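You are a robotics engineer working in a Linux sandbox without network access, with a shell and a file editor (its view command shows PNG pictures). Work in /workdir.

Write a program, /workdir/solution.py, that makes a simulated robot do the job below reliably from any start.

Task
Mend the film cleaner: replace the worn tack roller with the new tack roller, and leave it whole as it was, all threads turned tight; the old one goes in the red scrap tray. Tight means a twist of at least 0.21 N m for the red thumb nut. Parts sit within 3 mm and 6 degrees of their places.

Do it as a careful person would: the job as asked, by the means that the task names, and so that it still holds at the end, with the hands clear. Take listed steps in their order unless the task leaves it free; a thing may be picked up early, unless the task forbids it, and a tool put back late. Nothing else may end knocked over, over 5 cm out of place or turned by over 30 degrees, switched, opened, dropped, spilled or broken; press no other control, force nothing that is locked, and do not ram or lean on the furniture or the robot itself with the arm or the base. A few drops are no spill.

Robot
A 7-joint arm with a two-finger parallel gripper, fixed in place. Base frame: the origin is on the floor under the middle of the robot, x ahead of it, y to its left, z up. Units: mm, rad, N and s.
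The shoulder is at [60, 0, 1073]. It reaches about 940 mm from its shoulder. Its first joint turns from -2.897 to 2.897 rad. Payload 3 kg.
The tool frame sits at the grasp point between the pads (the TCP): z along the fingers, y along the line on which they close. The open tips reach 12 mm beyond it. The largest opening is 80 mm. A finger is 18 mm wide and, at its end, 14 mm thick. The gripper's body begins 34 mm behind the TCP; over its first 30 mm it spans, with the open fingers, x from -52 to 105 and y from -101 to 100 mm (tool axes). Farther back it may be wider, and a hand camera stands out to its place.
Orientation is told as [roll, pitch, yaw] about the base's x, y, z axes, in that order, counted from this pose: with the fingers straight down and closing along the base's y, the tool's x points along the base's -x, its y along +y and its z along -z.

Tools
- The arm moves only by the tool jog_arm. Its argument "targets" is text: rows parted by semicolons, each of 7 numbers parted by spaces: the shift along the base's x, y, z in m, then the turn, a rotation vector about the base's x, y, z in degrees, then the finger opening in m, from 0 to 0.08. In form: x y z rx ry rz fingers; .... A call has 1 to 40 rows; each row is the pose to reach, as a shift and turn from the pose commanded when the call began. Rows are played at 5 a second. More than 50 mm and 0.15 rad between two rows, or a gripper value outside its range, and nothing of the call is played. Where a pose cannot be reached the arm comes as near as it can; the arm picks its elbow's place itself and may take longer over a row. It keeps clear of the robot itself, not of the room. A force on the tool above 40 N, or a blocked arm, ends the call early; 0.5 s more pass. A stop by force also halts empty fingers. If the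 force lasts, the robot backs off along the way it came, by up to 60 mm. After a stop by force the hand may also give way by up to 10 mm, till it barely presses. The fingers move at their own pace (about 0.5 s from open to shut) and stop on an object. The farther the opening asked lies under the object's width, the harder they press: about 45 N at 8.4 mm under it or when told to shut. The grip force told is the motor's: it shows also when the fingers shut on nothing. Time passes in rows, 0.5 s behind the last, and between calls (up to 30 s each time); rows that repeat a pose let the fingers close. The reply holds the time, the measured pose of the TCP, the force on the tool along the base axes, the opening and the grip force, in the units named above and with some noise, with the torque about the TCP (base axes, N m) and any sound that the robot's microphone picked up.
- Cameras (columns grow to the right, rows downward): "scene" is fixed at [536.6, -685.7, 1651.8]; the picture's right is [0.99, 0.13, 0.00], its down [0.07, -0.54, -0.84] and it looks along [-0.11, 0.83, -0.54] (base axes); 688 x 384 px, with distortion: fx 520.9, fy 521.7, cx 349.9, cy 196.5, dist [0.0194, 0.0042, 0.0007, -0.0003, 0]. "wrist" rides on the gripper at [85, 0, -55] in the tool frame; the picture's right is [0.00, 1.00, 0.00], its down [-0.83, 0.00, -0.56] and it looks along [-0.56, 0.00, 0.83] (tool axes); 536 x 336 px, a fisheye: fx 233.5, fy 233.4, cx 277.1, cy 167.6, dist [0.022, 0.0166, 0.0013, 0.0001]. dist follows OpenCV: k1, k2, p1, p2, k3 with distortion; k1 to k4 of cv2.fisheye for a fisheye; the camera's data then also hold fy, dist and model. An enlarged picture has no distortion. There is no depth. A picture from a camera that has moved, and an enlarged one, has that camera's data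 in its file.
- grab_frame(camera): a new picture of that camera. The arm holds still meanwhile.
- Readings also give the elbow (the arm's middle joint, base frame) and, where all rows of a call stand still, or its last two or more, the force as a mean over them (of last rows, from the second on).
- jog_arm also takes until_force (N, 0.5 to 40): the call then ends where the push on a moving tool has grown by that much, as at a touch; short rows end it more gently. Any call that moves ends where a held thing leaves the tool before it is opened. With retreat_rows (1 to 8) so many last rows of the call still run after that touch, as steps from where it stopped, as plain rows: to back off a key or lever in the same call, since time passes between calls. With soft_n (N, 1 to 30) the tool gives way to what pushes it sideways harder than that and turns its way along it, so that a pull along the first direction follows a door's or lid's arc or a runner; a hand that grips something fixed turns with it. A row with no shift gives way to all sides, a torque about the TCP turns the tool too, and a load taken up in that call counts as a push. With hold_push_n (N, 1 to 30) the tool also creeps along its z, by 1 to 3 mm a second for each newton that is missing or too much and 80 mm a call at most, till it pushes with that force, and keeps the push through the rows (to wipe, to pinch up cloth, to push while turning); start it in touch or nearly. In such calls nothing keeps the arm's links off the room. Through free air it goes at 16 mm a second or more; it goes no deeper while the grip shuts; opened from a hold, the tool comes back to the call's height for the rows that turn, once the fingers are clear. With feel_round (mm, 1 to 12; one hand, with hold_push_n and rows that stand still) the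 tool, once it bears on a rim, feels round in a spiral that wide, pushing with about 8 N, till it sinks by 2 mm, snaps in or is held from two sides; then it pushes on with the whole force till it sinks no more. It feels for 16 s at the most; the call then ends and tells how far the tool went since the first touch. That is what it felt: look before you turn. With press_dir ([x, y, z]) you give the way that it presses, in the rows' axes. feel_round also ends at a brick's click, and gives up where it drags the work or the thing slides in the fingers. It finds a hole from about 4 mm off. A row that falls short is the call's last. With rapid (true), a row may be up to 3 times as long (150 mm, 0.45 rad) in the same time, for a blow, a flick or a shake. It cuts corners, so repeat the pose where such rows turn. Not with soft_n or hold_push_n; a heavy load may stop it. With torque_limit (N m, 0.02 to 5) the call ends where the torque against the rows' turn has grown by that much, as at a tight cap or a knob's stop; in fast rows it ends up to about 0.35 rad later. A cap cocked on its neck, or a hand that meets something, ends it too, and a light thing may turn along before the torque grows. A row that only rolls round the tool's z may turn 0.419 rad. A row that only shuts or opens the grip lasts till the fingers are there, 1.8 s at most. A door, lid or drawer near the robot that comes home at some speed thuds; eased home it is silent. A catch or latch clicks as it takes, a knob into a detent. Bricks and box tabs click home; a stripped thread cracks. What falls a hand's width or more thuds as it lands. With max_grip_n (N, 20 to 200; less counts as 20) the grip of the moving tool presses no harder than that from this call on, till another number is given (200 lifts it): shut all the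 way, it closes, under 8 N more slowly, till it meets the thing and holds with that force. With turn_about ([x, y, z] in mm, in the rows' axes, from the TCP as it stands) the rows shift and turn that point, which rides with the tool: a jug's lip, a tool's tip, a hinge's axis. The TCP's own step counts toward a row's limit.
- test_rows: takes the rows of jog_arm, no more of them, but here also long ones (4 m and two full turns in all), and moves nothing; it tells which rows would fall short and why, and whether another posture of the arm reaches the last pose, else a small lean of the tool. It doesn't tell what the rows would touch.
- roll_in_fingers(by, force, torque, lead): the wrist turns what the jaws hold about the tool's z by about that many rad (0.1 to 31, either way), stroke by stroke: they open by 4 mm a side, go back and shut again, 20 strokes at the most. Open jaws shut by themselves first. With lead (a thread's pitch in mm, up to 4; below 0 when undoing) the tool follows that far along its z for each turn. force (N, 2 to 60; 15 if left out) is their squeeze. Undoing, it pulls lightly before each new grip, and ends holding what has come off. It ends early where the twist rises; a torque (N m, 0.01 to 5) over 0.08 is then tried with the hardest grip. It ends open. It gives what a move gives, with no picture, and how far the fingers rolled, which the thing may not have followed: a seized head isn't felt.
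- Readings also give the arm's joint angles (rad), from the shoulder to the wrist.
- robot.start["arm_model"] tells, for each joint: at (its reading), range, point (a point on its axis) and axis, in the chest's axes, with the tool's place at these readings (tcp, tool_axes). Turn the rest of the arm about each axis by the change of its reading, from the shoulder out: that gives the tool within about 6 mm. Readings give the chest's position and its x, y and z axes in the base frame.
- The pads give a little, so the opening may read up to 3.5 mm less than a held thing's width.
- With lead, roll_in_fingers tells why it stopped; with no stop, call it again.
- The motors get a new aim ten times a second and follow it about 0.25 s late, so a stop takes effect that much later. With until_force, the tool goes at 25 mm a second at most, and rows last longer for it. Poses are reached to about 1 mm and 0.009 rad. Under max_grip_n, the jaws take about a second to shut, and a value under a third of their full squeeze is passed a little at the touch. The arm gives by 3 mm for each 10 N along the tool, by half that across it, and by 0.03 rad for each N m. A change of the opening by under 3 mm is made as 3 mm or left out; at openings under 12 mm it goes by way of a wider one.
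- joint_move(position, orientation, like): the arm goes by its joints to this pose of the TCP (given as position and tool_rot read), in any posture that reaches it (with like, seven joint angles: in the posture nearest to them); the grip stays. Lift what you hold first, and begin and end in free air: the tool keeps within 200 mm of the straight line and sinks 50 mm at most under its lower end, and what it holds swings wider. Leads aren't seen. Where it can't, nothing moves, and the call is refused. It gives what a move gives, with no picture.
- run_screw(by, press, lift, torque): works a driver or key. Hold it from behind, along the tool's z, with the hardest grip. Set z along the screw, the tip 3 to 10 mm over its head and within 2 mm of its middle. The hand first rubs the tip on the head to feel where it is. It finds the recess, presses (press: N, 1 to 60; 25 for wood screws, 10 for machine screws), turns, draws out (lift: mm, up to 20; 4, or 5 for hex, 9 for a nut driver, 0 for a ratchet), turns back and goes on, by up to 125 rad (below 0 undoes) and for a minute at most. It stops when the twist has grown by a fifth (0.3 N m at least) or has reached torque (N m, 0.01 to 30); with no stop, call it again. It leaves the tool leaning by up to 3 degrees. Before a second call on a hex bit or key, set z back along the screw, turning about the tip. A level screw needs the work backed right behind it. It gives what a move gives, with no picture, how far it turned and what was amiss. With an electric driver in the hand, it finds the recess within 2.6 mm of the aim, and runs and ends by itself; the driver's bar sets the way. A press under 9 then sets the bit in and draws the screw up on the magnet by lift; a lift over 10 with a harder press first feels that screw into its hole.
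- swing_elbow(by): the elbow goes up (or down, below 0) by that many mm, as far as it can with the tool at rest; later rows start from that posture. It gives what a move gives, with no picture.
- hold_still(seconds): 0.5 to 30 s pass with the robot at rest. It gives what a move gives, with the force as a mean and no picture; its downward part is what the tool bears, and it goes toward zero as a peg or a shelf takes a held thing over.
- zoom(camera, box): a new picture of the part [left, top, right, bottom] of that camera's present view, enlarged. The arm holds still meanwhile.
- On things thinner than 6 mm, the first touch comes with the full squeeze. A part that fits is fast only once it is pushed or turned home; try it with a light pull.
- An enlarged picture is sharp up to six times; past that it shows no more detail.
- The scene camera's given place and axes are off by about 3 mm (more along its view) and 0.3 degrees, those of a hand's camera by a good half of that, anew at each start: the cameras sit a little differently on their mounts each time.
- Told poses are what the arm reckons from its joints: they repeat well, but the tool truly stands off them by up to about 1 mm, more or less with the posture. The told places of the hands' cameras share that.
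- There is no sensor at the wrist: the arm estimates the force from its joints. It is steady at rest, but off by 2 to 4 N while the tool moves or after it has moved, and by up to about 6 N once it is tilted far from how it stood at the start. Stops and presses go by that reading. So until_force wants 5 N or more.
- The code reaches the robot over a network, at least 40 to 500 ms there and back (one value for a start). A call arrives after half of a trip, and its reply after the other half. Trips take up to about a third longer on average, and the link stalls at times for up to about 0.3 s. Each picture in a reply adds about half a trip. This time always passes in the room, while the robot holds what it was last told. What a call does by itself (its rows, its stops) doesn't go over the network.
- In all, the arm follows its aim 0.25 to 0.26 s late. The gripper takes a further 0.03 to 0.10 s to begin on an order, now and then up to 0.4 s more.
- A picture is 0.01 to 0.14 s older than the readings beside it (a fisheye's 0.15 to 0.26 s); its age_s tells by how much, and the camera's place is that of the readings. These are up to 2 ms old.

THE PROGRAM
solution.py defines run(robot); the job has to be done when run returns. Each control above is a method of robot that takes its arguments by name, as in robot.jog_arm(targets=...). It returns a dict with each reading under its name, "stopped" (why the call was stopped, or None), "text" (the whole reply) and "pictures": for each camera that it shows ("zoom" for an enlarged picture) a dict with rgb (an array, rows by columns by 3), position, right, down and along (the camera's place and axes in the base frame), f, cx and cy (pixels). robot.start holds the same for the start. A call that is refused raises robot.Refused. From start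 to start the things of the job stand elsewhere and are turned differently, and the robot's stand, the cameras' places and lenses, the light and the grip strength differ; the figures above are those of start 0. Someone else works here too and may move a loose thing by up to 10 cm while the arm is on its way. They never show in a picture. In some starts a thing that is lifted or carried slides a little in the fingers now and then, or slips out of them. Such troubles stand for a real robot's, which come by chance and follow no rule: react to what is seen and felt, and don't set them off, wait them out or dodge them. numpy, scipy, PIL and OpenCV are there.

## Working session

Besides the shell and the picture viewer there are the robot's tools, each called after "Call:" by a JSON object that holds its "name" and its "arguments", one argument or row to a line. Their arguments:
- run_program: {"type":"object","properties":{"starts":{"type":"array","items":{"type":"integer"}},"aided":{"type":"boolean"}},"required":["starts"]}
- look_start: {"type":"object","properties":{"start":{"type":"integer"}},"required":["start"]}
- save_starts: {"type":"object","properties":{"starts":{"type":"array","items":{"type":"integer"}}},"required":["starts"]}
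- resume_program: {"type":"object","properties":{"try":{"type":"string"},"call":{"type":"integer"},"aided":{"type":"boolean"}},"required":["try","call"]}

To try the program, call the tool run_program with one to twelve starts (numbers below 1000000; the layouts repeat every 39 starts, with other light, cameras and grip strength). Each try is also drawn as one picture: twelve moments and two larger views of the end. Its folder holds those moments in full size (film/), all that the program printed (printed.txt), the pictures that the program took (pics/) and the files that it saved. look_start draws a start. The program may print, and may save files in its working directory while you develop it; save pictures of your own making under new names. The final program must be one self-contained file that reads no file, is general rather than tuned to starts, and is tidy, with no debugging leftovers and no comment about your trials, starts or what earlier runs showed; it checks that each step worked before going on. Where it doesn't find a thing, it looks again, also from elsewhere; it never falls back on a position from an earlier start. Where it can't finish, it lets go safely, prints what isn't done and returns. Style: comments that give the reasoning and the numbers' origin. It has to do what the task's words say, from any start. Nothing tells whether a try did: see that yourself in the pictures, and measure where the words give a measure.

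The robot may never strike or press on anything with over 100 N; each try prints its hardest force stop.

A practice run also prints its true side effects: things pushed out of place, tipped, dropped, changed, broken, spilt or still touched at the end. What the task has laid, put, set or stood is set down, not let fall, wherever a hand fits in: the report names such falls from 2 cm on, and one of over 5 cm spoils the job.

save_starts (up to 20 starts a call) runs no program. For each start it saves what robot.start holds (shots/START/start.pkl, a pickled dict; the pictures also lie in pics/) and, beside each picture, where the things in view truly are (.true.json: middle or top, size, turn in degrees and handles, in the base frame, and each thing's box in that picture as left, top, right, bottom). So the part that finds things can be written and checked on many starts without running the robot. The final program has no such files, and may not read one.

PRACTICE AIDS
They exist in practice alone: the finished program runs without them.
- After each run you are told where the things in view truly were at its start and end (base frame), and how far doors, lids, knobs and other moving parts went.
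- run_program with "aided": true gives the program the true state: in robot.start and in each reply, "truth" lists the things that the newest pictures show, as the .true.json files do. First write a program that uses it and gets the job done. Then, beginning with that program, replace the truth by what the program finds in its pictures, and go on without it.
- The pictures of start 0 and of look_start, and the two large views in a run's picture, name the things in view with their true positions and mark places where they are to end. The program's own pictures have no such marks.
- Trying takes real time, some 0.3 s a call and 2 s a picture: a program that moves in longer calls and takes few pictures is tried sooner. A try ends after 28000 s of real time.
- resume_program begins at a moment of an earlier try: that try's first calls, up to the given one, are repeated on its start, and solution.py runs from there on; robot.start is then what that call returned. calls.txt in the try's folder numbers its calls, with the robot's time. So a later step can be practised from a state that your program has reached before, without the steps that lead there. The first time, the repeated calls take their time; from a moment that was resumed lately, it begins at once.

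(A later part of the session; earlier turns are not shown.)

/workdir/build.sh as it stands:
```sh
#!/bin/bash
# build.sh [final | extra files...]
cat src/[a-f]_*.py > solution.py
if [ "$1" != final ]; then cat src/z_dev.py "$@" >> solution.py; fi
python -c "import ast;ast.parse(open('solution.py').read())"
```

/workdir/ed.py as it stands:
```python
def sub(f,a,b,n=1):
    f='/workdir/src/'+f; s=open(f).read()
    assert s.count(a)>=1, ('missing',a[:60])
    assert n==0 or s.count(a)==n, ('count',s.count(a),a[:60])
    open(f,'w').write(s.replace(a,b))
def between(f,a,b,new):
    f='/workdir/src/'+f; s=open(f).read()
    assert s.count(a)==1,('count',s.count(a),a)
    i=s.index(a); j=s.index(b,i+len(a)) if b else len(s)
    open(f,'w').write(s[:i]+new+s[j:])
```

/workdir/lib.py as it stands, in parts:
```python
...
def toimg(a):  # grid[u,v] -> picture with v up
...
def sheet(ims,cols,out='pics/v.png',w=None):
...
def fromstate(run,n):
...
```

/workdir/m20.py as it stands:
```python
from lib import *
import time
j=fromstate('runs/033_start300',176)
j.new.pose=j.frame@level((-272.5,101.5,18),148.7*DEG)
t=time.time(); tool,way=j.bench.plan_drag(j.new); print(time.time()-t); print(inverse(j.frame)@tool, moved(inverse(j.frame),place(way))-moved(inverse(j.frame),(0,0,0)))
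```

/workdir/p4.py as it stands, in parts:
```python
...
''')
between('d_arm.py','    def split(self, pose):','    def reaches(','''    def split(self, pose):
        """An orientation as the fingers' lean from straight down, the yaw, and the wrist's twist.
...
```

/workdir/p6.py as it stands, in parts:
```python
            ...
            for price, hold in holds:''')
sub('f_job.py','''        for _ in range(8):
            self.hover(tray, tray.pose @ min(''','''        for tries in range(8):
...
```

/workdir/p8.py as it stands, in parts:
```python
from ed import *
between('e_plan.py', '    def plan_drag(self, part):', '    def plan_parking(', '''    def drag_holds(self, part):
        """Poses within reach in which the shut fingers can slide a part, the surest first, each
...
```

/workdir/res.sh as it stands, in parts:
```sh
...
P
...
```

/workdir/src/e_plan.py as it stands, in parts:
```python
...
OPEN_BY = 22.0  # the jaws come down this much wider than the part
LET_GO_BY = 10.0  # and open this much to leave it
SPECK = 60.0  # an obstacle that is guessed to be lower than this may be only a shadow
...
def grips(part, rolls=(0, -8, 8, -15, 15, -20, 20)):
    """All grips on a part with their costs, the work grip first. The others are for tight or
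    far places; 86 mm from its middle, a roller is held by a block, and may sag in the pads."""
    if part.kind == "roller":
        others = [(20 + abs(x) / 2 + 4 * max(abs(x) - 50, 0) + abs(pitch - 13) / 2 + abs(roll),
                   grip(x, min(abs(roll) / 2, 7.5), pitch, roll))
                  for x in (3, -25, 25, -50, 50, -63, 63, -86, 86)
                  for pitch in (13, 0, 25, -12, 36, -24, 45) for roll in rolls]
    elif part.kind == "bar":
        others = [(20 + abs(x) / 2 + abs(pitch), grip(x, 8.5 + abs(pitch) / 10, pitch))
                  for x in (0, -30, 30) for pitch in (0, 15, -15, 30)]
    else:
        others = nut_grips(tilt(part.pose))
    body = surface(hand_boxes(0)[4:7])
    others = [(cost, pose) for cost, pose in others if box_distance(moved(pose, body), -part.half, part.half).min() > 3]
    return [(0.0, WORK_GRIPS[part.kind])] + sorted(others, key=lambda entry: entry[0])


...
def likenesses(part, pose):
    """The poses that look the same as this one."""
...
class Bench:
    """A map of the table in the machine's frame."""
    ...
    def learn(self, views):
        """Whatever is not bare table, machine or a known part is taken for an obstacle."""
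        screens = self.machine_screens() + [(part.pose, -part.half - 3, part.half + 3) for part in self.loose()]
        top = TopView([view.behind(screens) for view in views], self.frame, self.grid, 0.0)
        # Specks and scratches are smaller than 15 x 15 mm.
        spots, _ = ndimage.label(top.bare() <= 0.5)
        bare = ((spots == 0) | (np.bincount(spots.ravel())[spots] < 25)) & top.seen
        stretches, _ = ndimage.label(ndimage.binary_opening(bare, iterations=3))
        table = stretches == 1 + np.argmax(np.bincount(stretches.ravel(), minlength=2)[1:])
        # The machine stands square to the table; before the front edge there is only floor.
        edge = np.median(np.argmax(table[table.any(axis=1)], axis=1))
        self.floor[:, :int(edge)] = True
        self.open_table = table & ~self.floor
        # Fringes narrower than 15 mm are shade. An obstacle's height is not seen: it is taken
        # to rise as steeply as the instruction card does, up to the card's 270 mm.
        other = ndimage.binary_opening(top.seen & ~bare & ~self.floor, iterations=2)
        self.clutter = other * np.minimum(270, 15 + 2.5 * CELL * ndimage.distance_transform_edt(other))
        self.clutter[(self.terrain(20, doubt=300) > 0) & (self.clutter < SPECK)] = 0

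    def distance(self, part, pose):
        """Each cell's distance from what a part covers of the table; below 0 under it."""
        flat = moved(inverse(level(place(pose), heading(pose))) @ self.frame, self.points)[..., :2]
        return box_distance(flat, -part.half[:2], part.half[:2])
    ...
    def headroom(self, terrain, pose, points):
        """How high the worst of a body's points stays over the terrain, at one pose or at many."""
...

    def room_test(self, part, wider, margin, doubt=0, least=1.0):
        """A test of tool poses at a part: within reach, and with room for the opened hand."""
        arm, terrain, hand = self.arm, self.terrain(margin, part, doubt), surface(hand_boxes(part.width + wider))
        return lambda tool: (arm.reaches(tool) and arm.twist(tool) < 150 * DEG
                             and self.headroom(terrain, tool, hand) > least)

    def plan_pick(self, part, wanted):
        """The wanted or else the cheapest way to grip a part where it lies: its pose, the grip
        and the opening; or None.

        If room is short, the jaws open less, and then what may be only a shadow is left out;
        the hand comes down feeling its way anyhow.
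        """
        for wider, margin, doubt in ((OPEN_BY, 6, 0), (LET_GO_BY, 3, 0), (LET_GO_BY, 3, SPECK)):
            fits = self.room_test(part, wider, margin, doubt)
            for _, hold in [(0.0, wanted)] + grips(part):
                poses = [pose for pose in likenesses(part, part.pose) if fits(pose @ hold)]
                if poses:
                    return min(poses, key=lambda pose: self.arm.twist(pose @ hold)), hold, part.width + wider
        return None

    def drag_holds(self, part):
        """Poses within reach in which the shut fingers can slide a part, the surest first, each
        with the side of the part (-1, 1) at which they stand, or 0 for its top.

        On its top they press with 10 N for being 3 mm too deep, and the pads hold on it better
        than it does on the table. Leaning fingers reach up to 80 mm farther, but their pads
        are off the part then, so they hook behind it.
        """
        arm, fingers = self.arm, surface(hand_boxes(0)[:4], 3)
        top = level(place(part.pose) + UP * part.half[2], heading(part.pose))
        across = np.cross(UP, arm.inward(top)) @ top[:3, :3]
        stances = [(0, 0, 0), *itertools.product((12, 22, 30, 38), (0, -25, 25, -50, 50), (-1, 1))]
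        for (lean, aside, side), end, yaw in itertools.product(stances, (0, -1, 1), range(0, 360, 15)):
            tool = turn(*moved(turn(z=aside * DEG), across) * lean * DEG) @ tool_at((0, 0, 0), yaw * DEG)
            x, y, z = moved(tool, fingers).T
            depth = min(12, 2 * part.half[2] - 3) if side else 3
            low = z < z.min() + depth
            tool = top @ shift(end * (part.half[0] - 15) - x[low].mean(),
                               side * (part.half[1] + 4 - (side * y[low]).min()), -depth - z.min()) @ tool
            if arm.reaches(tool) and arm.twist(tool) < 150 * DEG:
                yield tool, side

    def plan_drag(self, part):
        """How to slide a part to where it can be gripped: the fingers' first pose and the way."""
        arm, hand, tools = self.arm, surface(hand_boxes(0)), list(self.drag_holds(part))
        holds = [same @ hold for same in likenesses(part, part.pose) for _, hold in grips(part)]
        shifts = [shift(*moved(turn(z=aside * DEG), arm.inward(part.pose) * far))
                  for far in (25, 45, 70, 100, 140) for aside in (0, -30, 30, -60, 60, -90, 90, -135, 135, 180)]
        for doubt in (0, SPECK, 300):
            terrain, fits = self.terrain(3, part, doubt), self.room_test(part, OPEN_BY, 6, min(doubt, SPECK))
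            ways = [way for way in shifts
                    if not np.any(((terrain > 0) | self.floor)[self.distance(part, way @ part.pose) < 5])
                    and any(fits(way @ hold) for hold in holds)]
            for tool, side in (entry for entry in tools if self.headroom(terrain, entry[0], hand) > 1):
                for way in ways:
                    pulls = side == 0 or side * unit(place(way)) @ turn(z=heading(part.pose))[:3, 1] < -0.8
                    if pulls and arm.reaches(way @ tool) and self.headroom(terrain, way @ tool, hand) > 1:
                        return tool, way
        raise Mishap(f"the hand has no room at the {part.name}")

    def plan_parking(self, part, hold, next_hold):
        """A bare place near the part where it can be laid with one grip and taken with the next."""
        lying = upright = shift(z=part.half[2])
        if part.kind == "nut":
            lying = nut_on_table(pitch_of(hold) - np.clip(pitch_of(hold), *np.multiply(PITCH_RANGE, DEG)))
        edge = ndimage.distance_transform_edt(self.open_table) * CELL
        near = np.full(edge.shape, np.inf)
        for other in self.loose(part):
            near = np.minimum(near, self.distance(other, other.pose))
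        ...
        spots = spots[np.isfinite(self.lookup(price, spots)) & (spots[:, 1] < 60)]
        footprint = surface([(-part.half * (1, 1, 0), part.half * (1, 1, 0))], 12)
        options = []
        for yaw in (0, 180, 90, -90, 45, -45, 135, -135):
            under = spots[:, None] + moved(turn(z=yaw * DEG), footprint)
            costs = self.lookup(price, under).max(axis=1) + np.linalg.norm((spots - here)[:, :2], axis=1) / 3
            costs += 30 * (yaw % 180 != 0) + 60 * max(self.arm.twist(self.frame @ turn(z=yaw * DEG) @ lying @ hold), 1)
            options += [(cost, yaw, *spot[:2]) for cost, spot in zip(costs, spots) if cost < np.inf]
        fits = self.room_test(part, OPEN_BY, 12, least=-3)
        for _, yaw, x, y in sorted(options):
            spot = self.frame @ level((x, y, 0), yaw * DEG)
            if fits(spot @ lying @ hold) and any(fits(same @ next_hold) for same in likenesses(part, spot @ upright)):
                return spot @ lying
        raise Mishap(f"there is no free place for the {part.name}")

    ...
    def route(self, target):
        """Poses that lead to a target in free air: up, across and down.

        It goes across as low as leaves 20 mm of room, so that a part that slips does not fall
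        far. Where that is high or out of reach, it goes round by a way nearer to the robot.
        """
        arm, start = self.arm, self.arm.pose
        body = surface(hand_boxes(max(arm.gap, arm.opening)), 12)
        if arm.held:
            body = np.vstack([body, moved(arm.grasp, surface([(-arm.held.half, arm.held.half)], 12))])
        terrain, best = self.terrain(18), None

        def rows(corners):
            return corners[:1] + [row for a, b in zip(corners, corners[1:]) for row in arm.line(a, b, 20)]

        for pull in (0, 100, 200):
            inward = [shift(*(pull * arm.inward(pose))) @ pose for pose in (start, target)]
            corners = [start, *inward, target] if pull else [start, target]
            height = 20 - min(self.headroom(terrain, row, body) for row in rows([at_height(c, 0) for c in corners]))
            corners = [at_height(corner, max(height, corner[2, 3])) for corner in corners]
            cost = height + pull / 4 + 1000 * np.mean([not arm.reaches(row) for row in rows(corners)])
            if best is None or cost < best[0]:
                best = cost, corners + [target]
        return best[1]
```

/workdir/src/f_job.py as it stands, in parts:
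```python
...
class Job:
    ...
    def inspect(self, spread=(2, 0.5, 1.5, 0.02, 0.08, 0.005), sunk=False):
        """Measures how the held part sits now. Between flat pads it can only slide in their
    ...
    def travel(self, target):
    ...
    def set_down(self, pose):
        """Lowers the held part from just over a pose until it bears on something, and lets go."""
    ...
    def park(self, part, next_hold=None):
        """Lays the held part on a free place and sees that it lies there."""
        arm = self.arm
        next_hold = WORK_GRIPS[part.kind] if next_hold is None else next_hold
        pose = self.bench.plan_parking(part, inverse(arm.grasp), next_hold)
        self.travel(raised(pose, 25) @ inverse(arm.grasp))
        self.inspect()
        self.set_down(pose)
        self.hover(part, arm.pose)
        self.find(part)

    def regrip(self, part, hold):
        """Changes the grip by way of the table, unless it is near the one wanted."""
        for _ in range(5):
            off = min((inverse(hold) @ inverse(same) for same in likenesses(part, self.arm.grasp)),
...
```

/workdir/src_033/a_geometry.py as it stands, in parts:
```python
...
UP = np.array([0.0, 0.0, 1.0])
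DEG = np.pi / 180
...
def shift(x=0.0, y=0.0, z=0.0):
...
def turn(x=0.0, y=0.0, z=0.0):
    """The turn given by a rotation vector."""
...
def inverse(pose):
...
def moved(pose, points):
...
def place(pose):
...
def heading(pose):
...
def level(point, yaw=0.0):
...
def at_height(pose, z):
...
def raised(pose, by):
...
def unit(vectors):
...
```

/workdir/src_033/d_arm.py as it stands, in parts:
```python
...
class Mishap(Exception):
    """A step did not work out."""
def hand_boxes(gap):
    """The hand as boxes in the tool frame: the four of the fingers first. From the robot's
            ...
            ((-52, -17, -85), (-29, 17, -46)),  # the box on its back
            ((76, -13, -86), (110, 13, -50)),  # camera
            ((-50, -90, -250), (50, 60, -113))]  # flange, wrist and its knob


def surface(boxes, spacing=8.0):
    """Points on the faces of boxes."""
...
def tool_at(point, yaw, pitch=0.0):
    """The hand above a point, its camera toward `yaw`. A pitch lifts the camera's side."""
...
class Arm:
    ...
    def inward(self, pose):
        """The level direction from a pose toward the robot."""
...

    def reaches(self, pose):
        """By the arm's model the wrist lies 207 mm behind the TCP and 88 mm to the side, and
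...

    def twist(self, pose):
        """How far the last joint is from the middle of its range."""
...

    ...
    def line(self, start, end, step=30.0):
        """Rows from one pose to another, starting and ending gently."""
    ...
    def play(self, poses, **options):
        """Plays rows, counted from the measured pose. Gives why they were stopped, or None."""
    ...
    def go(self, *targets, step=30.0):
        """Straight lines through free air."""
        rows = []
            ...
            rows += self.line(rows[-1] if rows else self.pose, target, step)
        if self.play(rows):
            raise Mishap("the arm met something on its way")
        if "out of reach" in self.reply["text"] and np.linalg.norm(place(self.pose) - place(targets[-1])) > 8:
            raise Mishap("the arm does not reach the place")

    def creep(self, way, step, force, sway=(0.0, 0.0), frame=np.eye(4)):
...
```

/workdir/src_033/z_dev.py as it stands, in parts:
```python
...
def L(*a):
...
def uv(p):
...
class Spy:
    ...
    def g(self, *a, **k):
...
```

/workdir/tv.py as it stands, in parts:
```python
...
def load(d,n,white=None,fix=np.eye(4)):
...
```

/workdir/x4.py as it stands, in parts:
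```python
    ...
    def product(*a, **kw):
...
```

```bash
cd /workdir && cat > p9.py <<'E'
from ed import *
sub('d_arm.py','''            ((76, -13, -86), (110, 13, -50)),  # camera
''','''            ((76, -13, -86), (110, 13, -50)), ((45, -9, -135), (90, 9, -86)),  # the camera and its strut
''')
between('d_arm.py','    def reaches(self, pose):','    def twist(','''    def wrist(self, pose):
        """By the arm's model the wrist lies 207 mm behind the TCP and 88 mm toward the shoulder."""
        flange = place(pose) - 207 * pose[:3, 2]
        return flange - 88 * unit(np.cross(pose[:3, 2], np.cross(flange - self.shoulder, pose[:3, 2])))

    def reaches(self, pose):
        """The model lets the wrist be 212 to 719 mm from the shoulder."""
        return 230 < np.linalg.norm(self.wrist(pose) - self.shoulder) < 709

''')
between('e_plan.py','    def room_test(','    def plan_pick(','''    def room_test(self, part, opening, margin, doubt=0, least=1.0):
        """A test of tool poses at a part: within reach, and with room for the hand and for the
        wrist, a ball some 100 mm thick that comes low when the hand leans back."""
        arm, hand = self.arm, surface(hand_boxes(opening))
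        terrain, wide = self.terrain(margin, part, doubt), self.terrain(30, part, doubt)
        return lambda tool: (arm.reaches(tool) and arm.twist(tool) < 150 * DEG
                             and self.headroom(terrain, tool, hand) > least
                             and self.headroom(wide, shift(*arm.wrist(tool)), [(0, 0, 0)]) > 40)

''')
sub('e_plan.py','self.room_test(part, wider, margin, doubt)','self.room_test(part, part.width + wider, margin, doubt)')
sub('e_plan.py','self.room_test(part, OPEN_BY, 12, least=-3)','self.room_test(part, part.width + OPEN_BY, 12, least=-3)')
between('e_plan.py', '    def drag_holds(self, part):', '    def plan_parking(', '''    def drag_holds(self, part):
        """Poses in which the shut fingers can slide a part, the surest first, each with the way
        in which they can pull it; none for any way.

        On its top they press with 10 N for being 3 mm too deep, and the pads hold on it better
        than it does on the table. Leaning fingers reach up to 80 mm farther, but their pads
        are off the part then, so they hook behind it.
        """
        fingers = surface(hand_boxes(0)[:4], 3)
        top = level(place(part.pose) + UP * part.half[2], heading(part.pose))
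        across = np.cross(UP, self.arm.inward(top)) @ top[:3, :3]
        stances = [(0, 0, 0), *itertools.product((12, 22, 30, 38), (0, -25, 25, -50, 50), (-1, 1))]
        for (lean, aside, side), end, yaw in itertools.product(stances, (0, -1, 1), range(0, 360, 15)):
            tool = turn(*moved(turn(z=aside * DEG), across) * lean * DEG) @ tool_at((0, 0, 0), yaw * DEG)
            x, y, z = moved(tool, fingers).T
            depth = min(12, 2 * part.half[2] - 3) if side else 3
            low = z < z.min() + depth
            yield top @ shift(end * (part.half[0] - 15) - x[low].mean(),
                              side * (part.half[1] + 4 - (side * y[low]).min()),
                              -depth - z.min()) @ tool, -side * top[:3, 1]

    def plan_drag(self, part):
        """How to slide a part to where it can be gripped: the fingers' first pose and the way."""
        holds = [same @ hold for same in likenesses(part, part.pose) for _, hold in grips(part)]
        shifts = [shift(*moved(turn(z=aside * DEG), self.arm.inward(part.pose) * far))
                  for far in (25, 45, 70, 100, 140) for aside in (0, -30, 30, -60, 60, -90, 90, -135, 135, 180)]
        for doubt in (0, SPECK, 300):
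            blocked = (self.terrain(3, part, doubt) > 0) | self.floor
            fits = self.room_test(part, part.width + LET_GO_BY, 6, min(doubt, SPECK))
            ways = [way for way in shifts if not blocked[self.distance(part, way @ part.pose) < 5].any()
                    and any(fits(way @ hold) for hold in holds)]
            fits = self.room_test(part, 0, 3, doubt)
            for tool, pull in (entry for entry in self.drag_holds(part) if fits(entry[0])):
                for way in ways:
                    if (not pull.any() or pull @ unit(place(way)) > 0.7) and fits(way @ tool):
                        return tool, way
        raise Mishap(f"the hand has no room at the {part.name}")

''')
E
python p9.py; python m20.py
```

```text
Traceback (most recent call last):
  File "/workdir/m20.py", line 5, in <module>
    t=time.time(); tool,way=j.bench.plan_drag(j.new); print(time.time()-t); print(inverse(j.frame)@tool, moved(inverse(j.frame),place(way))-moved(inverse(j.frame),(0,0,0)))
                            ~~~~~~~~~~~~~~~~~^^^^^^^
  File "<string>", line 904, in plan_drag
lib.Mishap: the hand has no room at the new tack roller
```

```bash
cd /workdir && cp src/e_plan.py e_plan_hook.py.txt && cat > p10.py <<'E'
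from ed import *
between('e_plan.py', '    def drag_holds(self, part):', '    def plan_parking(', '''    def plan_drag(self, part):
        """How to slide a part to where it can be gripped: the shut fingers' first pose and the way.

        Their tips press on its top, with 10 N for being 3 mm too deep; the pads hold on it
        better than it does on the table. A far part is pressed at its end, with the edge of
        the tips, 9 mm off their middle. Short ways toward the robot come first.
        """
        top = level(place(part.pose) + UP * (part.half[2] - 3), heading(part.pose))
        tools = [top @ tool_at((end * (part.half[0] - 9), 0, 0), yaw * DEG, pitch * DEG) @ shift(9 * np.sign(pitch), 0, -12)
                 for pitch in (0, 12, -12, 22, -22, 30, -30, 38) for end in (0, -1, 1) for yaw in range(0, 360, 10)]
        holds = [same @ hold for same in likenesses(part, part.pose) for _, hold in grips(part)]
        shifts = [shift(*moved(turn(z=aside * DEG), self.arm.inward(top) * far))
                  for far in (25, 45, 70, 100, 140) for aside in (0, -30, 30, -60, 60, -90, 90, -135, 135, 180)]
        for doubt in (0, SPECK, 300):
            blocked = (self.terrain(3, part, doubt) > 0) | self.floor
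            fits = self.room_test(part, part.width + LET_GO_BY, 6, min(doubt, SPECK))
            ways = [way for way in shifts if not blocked[self.distance(part, way @ part.pose) < 5].any()
                    and any(fits(way @ hold) for hold in holds)]
            fits = self.room_test(part, 0, 3, doubt)
            for tool, way in itertools.product(filter(fits, tools), ways):
                if fits(way @ tool):
                    return tool, way
        raise Mishap(f"the hand has no room at the {part.name}")

''')
E
python p10.py; python m20.py; ./res.sh runs/033_start300 176 5 x6.py
```

```text
Traceback (most recent call last):
  File "/workdir/m20.py", line 5, in <module>
    t=time.time(); tool,way=j.bench.plan_drag(j.new); print(time.time()-t); print(inverse(j.frame)@tool, moved(inverse(j.frame),place(way))-moved(inverse(j.frame),(0,0,0)))
                            ~~~~~~~~~~~~~~~~~^^^^^^^
  File "<string>", line 890, in plan_drag
lib.Mishap: the hand has no room at the new tack roller
```

```bash
cd /workdir && cat > m21.py <<'E'
from lib import *
j=fromstate('runs/033_start300',176); self=j.bench; part=j.new; arm=j.arm
j.new.pose=j.frame@level((-272.5,101.5,18),148.7*DEG)
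top = level(place(part.pose) + UP * (part.half[2] - 3), heading(part.pose))
terrain=self.terrain(3,part,SPECK); wide=self.terrain(30,part,SPECK)
for pitch in (22,-22,30,-30,38):
  for yaw in range(0,360,10):
    tool=top @ tool_at((-82, 0, 0), yaw * DEG, pitch * DEG) @ shift(9 * np.sign(pitch), 0, -12)
    if arm.reaches(tool): print(pitch,round((yaw+148.7)%360),'twist %.0f'%(arm.twist(tool)/DEG),[int(self.headroom(terrain,tool,surface([b]))) for b in hand_boxes(0)[4:]],int(self.headroom(wide, shift(*arm.wrist(tool)), [(0, 0, 0)])))
E
python m21.py
```

```text
22 149 twist 175 [71, -39, 122, 144, -12] 71
22 69 twist 96 [-74, 70, 122, 144, 133] 216
22 79 twist 106 [-74, 70, 122, 144, 133] 212
22 89 twist 116 [-74, 70, 122, 144, 127] 209
22 99 twist 126 [-59, 70, 122, 144, -12] 207
22 109 twist 136 [-30, 70, 122, 144, -12] 180
22 119 twist 146 [-1, 65, 122, 144, -12] 181
22 129 twist 156 [45, 65, 122, 144, -12] 183
22 139 twist 166 [67, 66, 122, 144, -12] 187
-22 249 twist 84 [-74, 101, 52, 93, 7] 216
-22 259 twist 74 [-74, 101, 52, 93, -9] 212
-22 269 twist 64 [-74, 101, 52, 93, -12] 209
-22 279 twist 54 [-59, 101, 52, 93, -12] 207
-22 289 twist 44 [-30, 101, 52, 93, -12] 180
-22 299 twist 34 [-1, 101, 26, 80, -12] 181
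-22 309 twist 24 [45, 101, -93, -52, -12] 183
-22 319 twist 14 [67, 101, -93, -52, -12] 187
-22 329 twist 5 [71, 101, -93, -52, -12] 71
30 149 twist 176 [67, -70, 129, 144, -25] 174
30 159 twist 174 [67, -64, 129, 144, -25] 61
30 59 twist 86 [-78, 61, 129, 144, 120] 206
30 69 twist 96 [-78, 61, 129, 144, 120] 199
30 79 twist 106 [-78, 61, 129, 144, 120] 193
30 89 twist 116 [-78, 61, 129, 144, 120] 187
30 99 twist 126 [-78, 61, 129, 144, -25] 184
30 109 twist 136 [-58, 61, 129, 144, -25] 183
30 119 twist 146 [-37, 49, 129, 144, -25] 158
30 129 twist 156 [-23, 49, 129, 144, -25] 162
30 139 twist 166 [-10, -64, 129, 144, -25] 168
-30 239 twist 94 [-78, 102, 36, 77, 24] 206
-30 249 twist 84 [-78, 102, 36, 77, 9] 199
-30 259 twist 74 [-78, 102, 36, 77, -13] 193
-30 269 twist 64 [-78, 102, 36, 77, -21] 187
-30 279 twist 54 [-78, 102, 36, 77, -25] 184
-30 289 twist 44 [-58, 102, 36, 77, -25] 183
-30 299 twist 34 [-37, 102, 10, 51, -25] 158
-30 309 twist 24 [-23, 102, -109, -68, -25] 162
-30 319 twist 14 [-10, 102, -109, -68, -25] 168
-30 329 twist 4 [67, 102, -109, -68, -25] 174
-30 339 twist 6 [67, 102, -109, -68, -25] 61
38 149 twist 176 [-33, -87, 134, 143, -39] 136
38 159 twist 174 [-33, -81, 134, 143, -39] 145
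38 49 twist 76 [-58, 52, 134, 143, 106] 199
38 59 twist 86 [-78, 52, 134, 143, 106] 191
38 69 twist 96 [-83, 52, 134, 143, 106] 182
38 79 twist 106 [-83, 52, 134, 143, 106] 173
38 89 twist 116 [-83, 52, 134, 143, 106] 165
38 99 twist 126 [-83, 52, 134, 143, -35] 159
38 109 twist 136 [-71, 52, 134, 143, -39] 156
38 119 twist 146 [-58, 40, 134, 143, -39] 159
38 129 twist 156 [-46, -63, 134, 143, -39] 166
38 139 twist 166 [-39, -81, 134, 143, -39] 148
```

```bash
cd /workdir && cat > x7.py <<'E'

_steps2 = Job.steps
Job.steps = lambda j: _steps2(j)[:1]
_pp = Bench.plan_pick; _cnt = [0]; _grips = grips
def _plan(b, part, wanted):
    global grips
    if _cnt[0] < 1: return None
    if _cnt[0] == 1:
        grips = lambda p, **k: [g for g in _grips(p, **k) if abs(g[1][0, 3]) > 80]
        try: return _pp(b, part, grips(part)[0][1])
        finally: grips = _grips
    return _pp(b, part, wanted)
Bench.plan_pick = _plan
_dr = Job.drag
def _drag(j, part):
    _dr(j, part); _cnt[0] += 1; L('DRAGGED want', uv(part.pose))
Job.drag = _drag
_co = Job.close_on
def _close(j, part, pose):
    _co(j, part, pose); _cnt[0] += 1
Job.close_on = _close
E
./res.sh runs/031_start202 144 5 x7.py
```

```text
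(no output)
```

Call:
{"name": "resume_program", "arguments": {
  "try": "031_start202",
  "call": 144,
  "aided": true
}}

```text
start 202: the program ran to its end; ended at 751 s after 45 calls; force stops 0; side effects: fc new is still touched; picture: runs/037_start202/film.png
truly, at the start (base frame, mm): new tack roller middle [340.0, 808.0, 758.0], turned -167.0 degrees; white adhesive roll middle [541.0, 491.0, 837.0], turned -45.0 degrees; yellow bridge bar middle [541.0, 491.0, 862.0], turned -45.0 degrees; red thumb nut middle [462.0, 571.0, 877.0], turned -45.0 degrees; red thumb nut middle [620.0, 412.0, 877.0], turned -45.0 degrees; worn tack roller middle [541.0, 491.0, 801.0], turned -45.0 degrees; red scrap tray top [767.0, 308.0, 744.0], turned -45.0 degrees
truly, at the end (base frame, mm): new tack roller middle [142.0, 645.0, 891.0], turned 136.0 degrees; white adhesive roll middle [657.0, 206.0, 758.0], turned -45.0 degrees; yellow bridge bar middle [328.0, 449.0, 746.0], turned -45.0 degrees; red thumb nut middle [328.0, 620.0, 749.0], turned 179.0 degrees; red thumb nut middle [510.0, 311.0, 749.0], turned 0.0 degrees; worn tack roller middle [761.0, 302.0, 762.0], turned -45.0 degrees; red scrap tray top [767.0, 308.0, 744.0], turned -45.0 degrees
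Trying again: the arm met something on its way.
Trying again: the arm met something on its way.
Trying again: the arm met something on its way.
Trying again: the arm met something on its way.
Trying again: the arm met something on its way.
Trying again: the arm met something on its way.
Trying again: the arm met something on its way.
Trying again: the arm met something on its way.
Stopped: the new tack roller could not be brought to its place. Not done: put in the new tack roller.
```

```bash
cd /workdir && grep -v "route\|settle" runs/037_start202/log.txt | head -40| cut -c1-210
```

```text
  653.1 #144 ===== new tack roller
  653.1 #144 pick new tack roller (-33.1 -727.8 -739.3|r0.0 p-13.0 y45.0)
  665.2 #148  spot new tack roller True (-365.8 82.3 18.0|r0.0 p0.0 y57.8) (1.0, 1.0) n 1 ['T(-366 82 19 y-122 t0)']
  665.2 #148  drag new tack roller
  665.2 #148   plan_drag (-408.1 19.0 46.6|r0.0 p-12.0 y77.8) [ -8.19 -23.62   0.  ]
  684.1 #153  DRAGGED want (-354.9 59.8 18.0|r0.0 p0.0 y57.8)
  684.1 #153  plan_pick (-400.7 -13.0 18.0|r0.0 p0.0 y57.8) 55.5
  688.1 #156  spot new tack roller True (-367.1 82.1 18.0|r0.0 p0.0 y58.4) (0.91, 0.95) n 1 ['T(-367 81 19 y-122 t0)']
  688.1 #156  plan_pick (-410.5 7.8 25.2|r16.5 p-24.1 y51.5) 43.5
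  691.6 #159  spot new tack roller True (-367.2 82.0 18.0|r0.0 p0.0 y58.3) (0.93, 0.98) n 1 ['T(-367 81 19 y-122 t0)']
  691.6 #159  plan_pick (-410.7 7.8 25.2|r16.5 p-24.1 y51.4) 43.5
  703.5 #166  close_on new tack roller 36.2 40.4 (-411.0 8.2 30.1|r16.5 p-24.1 y51.4)
  705.3 #167 put_in new tack roller
  705.3 #167  line_up new tack roller (0.0 0.0 136.5|r0.0 p0.0 y-0.0)
  705.3 #167   park new tack roller (-33.1 -727.8 -739.3|r0.0 p-13.0 y45.0)
  705.3 #168    > jog_arm {} stopped in row 17: the arm was blocked [] [1.5, -0.6, -3.4] 36.0  z 815.6 j3,7 [0.394, -0.349]  709.5
  709.5 #168    !! park the arm met something on its way
  709.5 #168   !! line_up the arm met something on its way
  709.5 #168  !! put_in the arm met something on its way
  709.5 #168 get_clear
  709.5 #169  > jog_arm {'until_force': 30} stopped in row 5: the arm was blocked [] [2.3, 0.1, -4.5] 36.0  z 829.2 j3,7 [0.401, -0.361]  710.9
  710.9 #169 put_in new tack roller
  710.9 #169  line_up new tack roller (0.0 0.0 136.5|r0.0 p0.0 y-0.0)
  710.9 #169   park new tack roller (-33.1 -727.8 -739.3|r0.0 p-13.0 y45.0)
  710.9 #170    > jog_arm {} stopped in row 4: the arm was blocked (hand on something out [] [0.0, 0.5, -3.4] 36.0  z 827.8 j3,7 [0.398, -0.332]  713.4
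  713.4 #170    !! park the arm met something on its way
  713.4 #170   !! line_up the arm met something on its way
  713.4 #170  !! put_in the arm met something on its way
  713.4 #170 get_clear
  718.5 #171 put_in new tack roller
  718.5 #171  line_up new tack roller (0.0 0.0 136.5|r0.0 p0.0 y-0.0)
  718.5 #171   park new tack roller (-33.1 -727.8 -739.3|r0.0 p-13.0 y45.0)
  718.5 #172    > jog_arm {} stopped in row 6: the arm was blocked [] [-0.3, 1.5, -2.4] 36.0  z 901.1 j3,7 [0.421, -0.347]  721.4
  721.4 #172    !! park the arm met something on its way
  721.4 #172   !! line_up the arm met something on its way
  721.4 #172  !! put_in the arm met something on its way
  721.4 #172 get_clear
  723.6 #173 put_in new tack roller
  723.6 #173  line_up new tack roller (0.0 0.0 136.5|r0.0 p0.0 y-0.0)
  723.6 #173   park new tack roller (-33.1 -727.8 -739.3|r0.0 p-13.0 y45.0)
```

```bash
cd /workdir; grep "route\|blocked" runs/037_start202/log.txt | sed -n 4,22p | cut -c1-200; grep -l "blocked" runs/*/log.txt; cat runs/037_start202/printed.txt | head -3; ls runs/037_start202/film
```

```text
  688.1 #156  route 3 175 (-349.6 46.1 175.0|r0.0 p-20.0 y55.1)
  691.6 #159  route 3 70 (-400.8 1.7 68.7|r16.5 p-24.1 y51.4)
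  705.3 #167    route 3 76 (-490.7 -183.1 54.6|r16.5 p-24.1 y-6.9)
  705.3 #168    > jog_arm {} stopped in row 17: the arm was blocked [] [1.5, -0.6, -3.4] 36.0  z 815.6 j3,7 [0.394, -0.349]  709.5
  709.5 #169  > jog_arm {'until_force': 30} stopped in row 5: the arm was blocked [] [2.3, 0.1, -4.5] 36.0  z 829.2 j3,7 [0.401, -0.361]  710.9
  710.9 #169    route 3 55 (-505.7 -198.1 54.6|r16.5 p-24.1 y-6.9)
  710.9 #170    > jog_arm {} stopped in row 4: the arm was blocked (hand on something out [] [0.0, 0.5, -3.4] 36.0  z 827.8 j3,7 [0.398, -0.332]  713.4
  718.5 #171    route 3 55 (-505.7 -198.1 54.6|r16.5 p-24.1 y-6.9)
  718.5 #172    > jog_arm {} stopped in row 6: the arm was blocked [] [-0.3, 1.5, -2.4] 36.0  z 901.1 j3,7 [0.421, -0.347]  721.4
  723.6 #173    route 3 55 (-505.7 -198.1 54.6|r16.5 p-24.1 y-6.9)
  723.6 #174    > jog_arm {} stopped in row 6: the arm was blocked [] [1.8, -0.2, -1.9] 36.0  z 904.1 j3,7 [0.422, -0.333]  725.6
  725.6 #175  > jog_arm {'until_force': 30} stopped in row 7: the arm was blocked [] [2.5, -0.1, -4.4] 36.0  z 925.3 j3,7 [0.429, -0.351]  727.4
  727.4 #175    route 3 55 (-505.7 -198.1 54.6|r16.5 p-24.1 y-6.9)
  727.4 #176    > jog_arm {} stopped in row 4: the arm was blocked (hand on something out [] [0.8, 0.8, -1.5] 36.0  z 918.1 j3,7 [0.428, -0.344]  729.1
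  729.1 #177  > jog_arm {'until_force': 30} stopped in row 3: the arm was blocked [] [0.9, -0.1, -3.0] 36.0  z 920.8 j3,7 [0.428, -0.347]  730.1
  730.1 #177    route 3 55 (-505.7 -198.1 54.6|r16.5 p-24.1 y-6.9)
  730.1 #178    > jog_arm {} stopped in row 5: the arm was blocked [] [-0.4, 0.7, -2.4] 36.0  z 905.7 j3,7 [0.419, -0.321]  732.7
  734.6 #179    route 3 55 (-505.7 -198.1 54.6|r16.5 p-24.1 y-6.9)
  734.6 #180    > jog_arm {} stopped in row 6: the arm was blocked (hand on something out [] [0.2, 0.6, -1.4] 36.0  z 899.9 j3,7 [0.414, -0.298]  736.7
runs/037_start202/log.txt
Trying again: the arm met something on its way.
Trying again: the arm met something on its way.
Trying again: the arm met something on its way.
00_0s.png
01_11s.png
02_32s.png
03_43s.png
04_58s.png
05_213s.png
06_285s.png
07_446s.png
08_516s.png
09_579s.png
10_677s.png
11_751s.png
```

View /workdir/runs/037_start202/film.png

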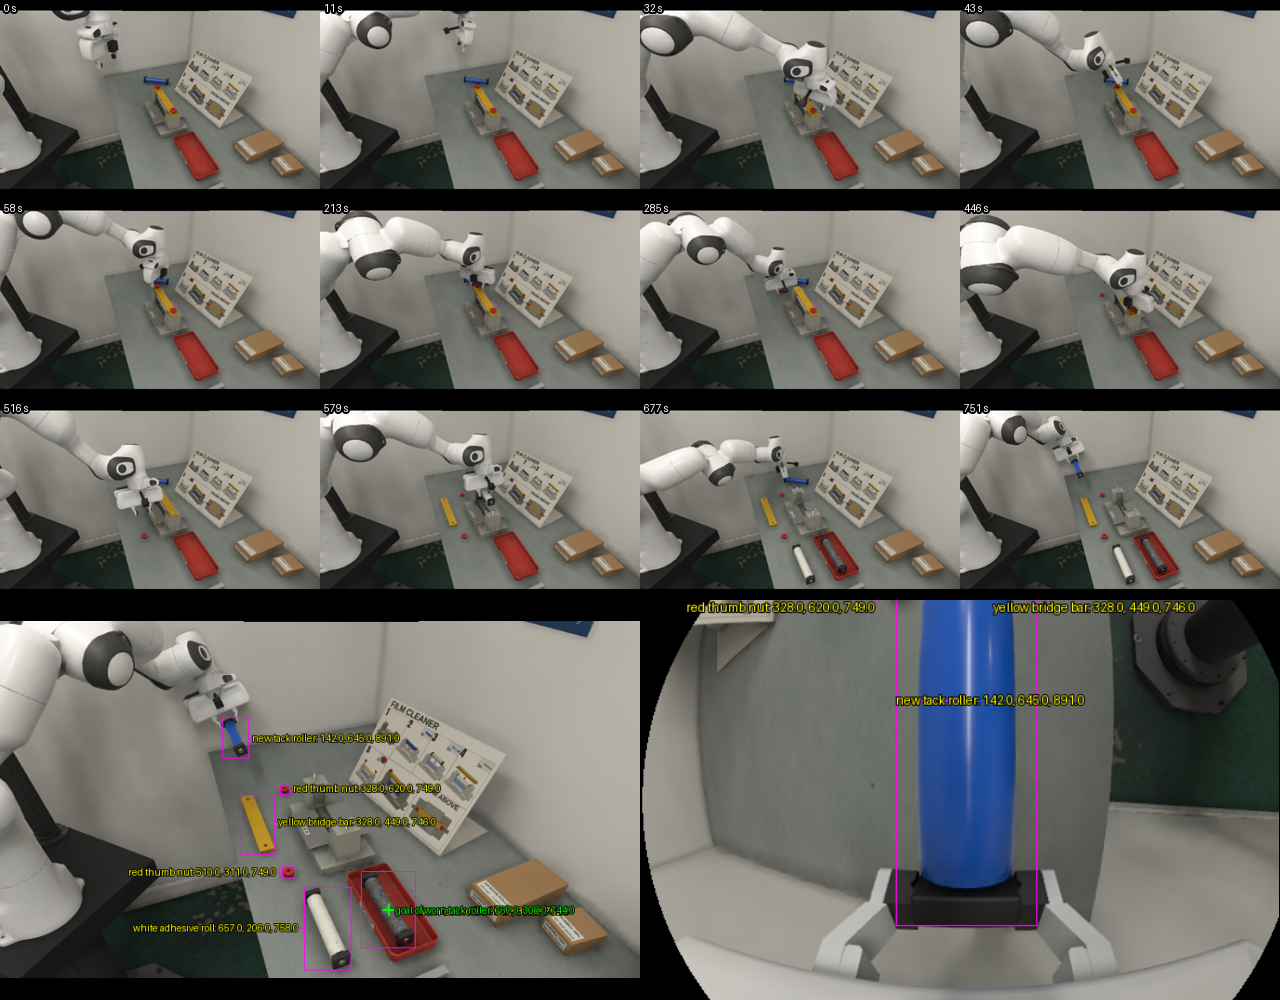

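```bash
cd /workdir && cat > m24.py <<'E'
from lib import *
LAY=pickle.load(open('layouts.pkl','rb')); ims=[]
for k,(run,n) in sorted(LAY.items()):
    j=fromstate(run,n); b=j.bench; T=b.open_table; g=b.grid
    rows=T.any(axis=0); first=np.argmax(T[:,rows],axis=0); last=T.shape[0]-1-np.argmax(T[::-1,rows],axis=0)
    cols=T.any(axis=1); back=T.shape[1]-1-np.argmax(T[cols][:,::-1],axis=1)
    print(k,'left',np.percentile(g[first,0,0],(5,25,50,75)).round(),'right',np.percentile(g[last,0,0],(50,90)).round(),'back',np.percentile(g[0,back,1],(50,90)).round(),'sh',moved(inverse(j.frame),j.arm.shoulder)[:2].round())
    if k in (0,3,7,9,12,16,22,26,31,33,36,38):
        ims.append(toimg(np.dstack([np.clip(b.clutter*2,0,255),T*140,b.floor*120]).astype(np.uint8)))
sheet(ims,4)
E
python m24.py
```

```text
0 left [-600. -597. -597. -588.] right [-122.  657.] back [392. 417.] sh [  57. -637.]
2 left [-597. -597. -594. -588.] right [630. 657.] back [294. 417.] sh [ 107. -738.]
3 left [-597. -597. -594. -588.] right [-168.  651.] back [126. 417.] sh [  58. -637.]
4 left [-600. -600. -597. -591.] right [630. 657.] back [272. 417.] sh [ -43. -688.]
5 left [-600. -597. -597. -594.] right [636. 657.] back [290. 417.] sh [  15. -670.]
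6 left [-600. -600. -600. -594.] right [624. 657.] back [252. 417.] sh [  57. -687.]
7 left [-600. -597. -597. -591.] right [634. 657.] back [294. 417.] sh [   7. -688.]
8 left [-600. -600. -597. -591.] right [-174.  657.] back [-32. 417.] sh [ -93. -637.]
9 left [-600. -597. -597. -588.] right [-174.  657.] back [-48. 417.] sh [   7. -637.]
10 left [-600. -597. -597. -588.] right [624. 657.] back [278. 417.] sh [  57. -687.]
11 left [-600. -597. -597. -591.] right [630. 657.] back [297. 417.] sh [  58. -737.]
12 left [-603. -600. -600. -591.] right [624. 657.] back [255. 417.] sh [ 108. -637.]
13 left [-600. -597. -594. -591.] right [636. 657.] back [268. 417.] sh [  57. -638.]
14 left [-600. -600. -597. -591.] right [627. 657.] back [261. 417.] sh [  57. -637.]
15 left [-660. -660. -660. -660.] right [627. 657.] back [346. 417.] sh [  57. -688.]
16 left [-600. -600. -597. -593.] right [-147.  657.] back [-42. 417.] sh [ 207. -588.]
17 left [-600. -597. -597. -594.] right [-180.  647.] back [-45. 417.] sh [ -43. -637.]
19 left [-600. -597. -597. -591.] right [638. 657.] back [278. 417.] sh [ 108. -687.]
20 left [-597. -597. -597. -591.] right [636. 657.] back [320. 417.] sh [ -42. -688.]
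21 left [-597. -594. -594. -585.] right [-297.  657.] back [-39. 417.] sh [   7. -687.]
22 left [-600. -600. -600. -594.] right [627. 657.] back [279. 417.] sh [ 115. -520.]
23 left [-600. -597. -597. -594.] right [633. 657.] back [290. 417.] sh [ -85. -570.]
24 left [-597. -597. -594. -591.] right [-180.  657.] back [-45. 417.] sh [ 108. -738.]
26 left [-660. -600. -597. -591.] right [633. 657.] back [249. 417.] sh [-143. -538.]
27 left [-600. -597. -597. -591.] right [630. 657.] back [255. 417.] sh [  57. -738.]
28 left [-600. -600. -600. -594.] right [633. 657.] back [303. 417.] sh [   7. -588.]
29 left [-597. -597. -597. -591.] right [636. 657.] back [290. 417.] sh [ -42. -688.]
30 left [-600. -597. -597. -591.] right [633. 657.] back [252. 417.] sh [   7. -637.]
31 left [-597. -594. -594. -588.] right [639. 657.] back [272. 417.] sh [ -92. -738.]
32 left [-600. -597. -597. -588.] right [ 63. 657.] back [380. 417.] sh [ 108. -637.]
33 left [-600. -600. -597. -594.] right [-354.  657.] back [-48. 405.] sh [ -43. -637.]
34 left [-600. -597. -597. -591.] right [630. 657.] back [292. 417.] sh [  57. -688.]
35 left [-600. -597. -597. -594.] right [612. 657.] back [243. 417.] sh [   7. -688.]
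36 left [-600. -600. -597. -591.] right [-146.  657.] back [-45. 417.] sh [ 108. -637.]
37 left [-600. -600. -600. -594.] right [633. 657.] back [298. 417.] sh [ -85. -670.]
38 left [-600. -597. -597. -588.] right [630. 657.] back [278. 408.] sh [ 107. -738.]
```

View /workdir/pics/v.png

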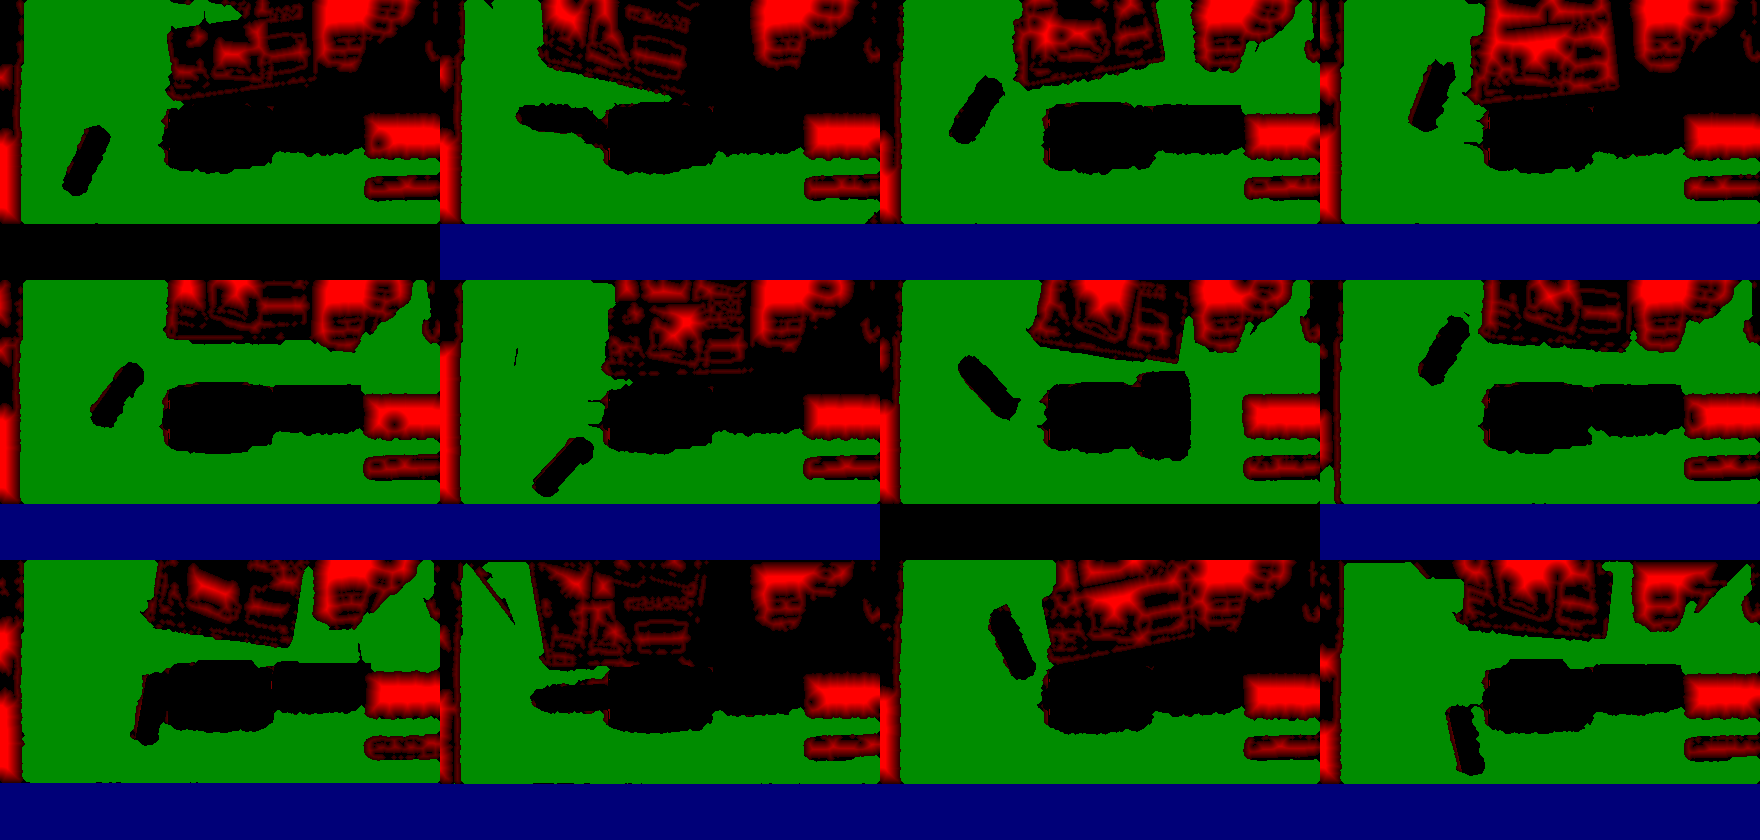

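```bash
cd /workdir && cat > p11.py <<'E'
from ed import *
between('e_plan.py', '    def plan_drag(self, part):', '        holds = [same @ hold', '''    def plan_drag(self, part):
        """How to slide a part to where it can be gripped: the shut fingers' first pose and the way.

        Their tips press on its top, with 10 N for being 3 mm too deep. Upright, the pads hold
        on it better than it does on the table. Short ways toward the robot come first.
        """
        top = level(place(part.pose) + UP * (part.half[2] + 9), heading(part.pose))
        tools = [top @ tool_at((end * (part.half[0] - 15), 0, 0), yaw * DEG)
                 for end in (0, -0.8, 0.8) for yaw in (90, -90, 60, -60, 120, -120, 30, -30, 150, -150, 0, 180)]
''')
sub('e_plan.py','''        self.clutter[(self.terrain(20, doubt=300) > 0) & (self.clutter < SPECK)] = 0
''','''        self.clutter[(self.terrain(20, doubt=300) > 0) & (self.clutter < SPECK)] = 0
        # A wall looks much like the table. The job needs no more than 600 mm to each side.
        self.clutter[np.abs(self.grid[..., 0]) > 600] = 500
        self.open_table &= np.abs(self.grid[..., 0]) < 520
''')
sub('e_plan.py','''            corners = [at_height(corner, max(height, corner[2, 3])) for corner in corners]
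''','''            corners = [at_height(corner, max(min(height, self.frame[2, 3] + 400), corner[2, 3])) for corner in corners]
''')
sub('d_arm.py','''        if self.play(rows):
            raise Mishap("the arm met something on its way")
''','''        if self.play(rows):
            reached = np.argmin([np.linalg.norm(place(row) - place(self.pose)) for row in rows])
            self.play(self.line(self.pose, rows[max(reached - 3, 0)]))
            raise Mishap("the arm met something on its way")
''')
sub('d_arm.py','''        """Straight lines through free air."""''','''        """Straight lines through free air. Where it is stopped, the arm goes three rows back."""''')
sub('f_job.py','''        self.travel(raised(pose, 25) @ inverse(arm.grasp))
        self.inspect()
        self.set_down(pose)
''','''        try:
            self.travel(raised(pose, 25) @ inverse(arm.grasp))
            self.inspect()
            self.set_down(pose)
        except Mishap:
            if arm.held:  # something is in the way there, so the next try takes another place
                self.bench.open_table &= self.bench.distance(part, pose) > 10
            raise
''')
E
python p11.py; cat > o5.py <<'E'
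from lib import *
import collections
C=collections.Counter(); J={}
for k,run,n,q,key,near in pickle.load(open('o4.pkl','rb')):
    j=J.setdefault(k,None) or fromstate(run,n); J[k]=j; b=j.bench; p=j.new; p.pose=q
    fits=b.room_test(p,p.width+LET_GO_BY,3,SPECK)
    ok=[h for _,h in grips(p) if any(fits(s@h) for s in likenesses(p,q))]
    rolls=sorted({int(round(abs(np.arcsin(h[2,1]))/DEG)) for h in ok})
    C[key,rolls[0] if rolls else None]+=1
print(C)
E
python o5.py
```

```text
Counter({('block', 0): 19, ('FAIL', None): 14, ('block', 15): 5, ('skew', None): 5, ('beyond', None): 2})
```

```bash
cd /workdir && cat > p12.py <<'E'
from ed import *
sub('e_plan.py','''                  for x in (3, -25, 25, -50, 50, -63, 63, -86, 86)
                  for pitch in (13, 0, 25, -12, 36, -24, 45) for roll in rolls]''','''                  for x in (3, -25, 25, -50, 50, -63, 63, -86, 86) for pitch in (13, 0, 25, -12, 36, -24, 45)
                  for roll in (rolls if abs(x) < 75 else (0,))]''')
sub('e_plan.py','''    far places; 86 mm from its middle, a roller is held by a block, and may sag in the pads."""''','''    far places; 86 mm from its middle a roller is held by a block, so square to that."""''')
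E
python p12.py; cat > x7.py <<'E'

_steps2 = Job.steps
Job.steps = lambda j: _steps2(j)[:1]
_pp = Bench.plan_pick; _cnt = [1]; _grips = grips
def _plan(b, part, wanted):
    global grips
    b.clutter[np.abs(b.grid[..., 0]) > 600] = 500; b.open_table &= np.abs(b.grid[..., 0]) < 520
    if _cnt[0] == 1:
        grips = lambda p, **k: [g for g in _grips(p, **k) if abs(g[1][0, 3]) > 80]
        try: return _pp(b, part, grips(part)[0][1])
        finally: grips = _grips
    return _pp(b, part, wanted)
Bench.plan_pick = _plan
_co = Job.close_on
def _close(j, part, pose):
    _co(j, part, pose); _cnt[0] += 1
Job.close_on = _close
E
./res.sh runs/031_start202 144 5 x7.py
```

```text
(no output)
```

Call:
{"name": "resume_program", "arguments": {
  "try": "031_start202",
  "call": 144,
  "aided": true
}}

```text
start 202: the program ran to its end; ended at 804 s after 66 calls; force stops 0; side effects: none; picture: runs/038_start202/film.png
truly, at the start (base frame, mm): new tack roller middle [340.0, 808.0, 758.0], turned -167.0 degrees; white adhesive roll middle [541.0, 491.0, 837.0], turned -45.0 degrees; yellow bridge bar middle [541.0, 491.0, 862.0], turned -45.0 degrees; red thumb nut middle [462.0, 571.0, 877.0], turned -45.0 degrees; red thumb nut middle [620.0, 412.0, 877.0], turned -45.0 degrees; worn tack roller middle [541.0, 491.0, 801.0], turned -45.0 degrees; red scrap tray top [767.0, 308.0, 744.0], turned -45.0 degrees
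truly, at the end (base frame, mm): new tack roller middle [541.0, 491.0, 801.0], turned -45.0 degrees; white adhesive roll middle [657.0, 206.0, 758.0], turned -45.0 degrees; yellow bridge bar middle [328.0, 449.0, 746.0], turned -45.0 degrees; red thumb nut middle [328.0, 620.0, 749.0], turned 179.0 degrees; red thumb nut middle [510.0, 311.0, 749.0], turned 0.0 degrees; worn tack roller middle [761.0, 302.0, 762.0], turned -45.0 degrees; red scrap tray top [767.0, 308.0, 744.0], turned -45.0 degrees
Done: put in the new tack roller.
```

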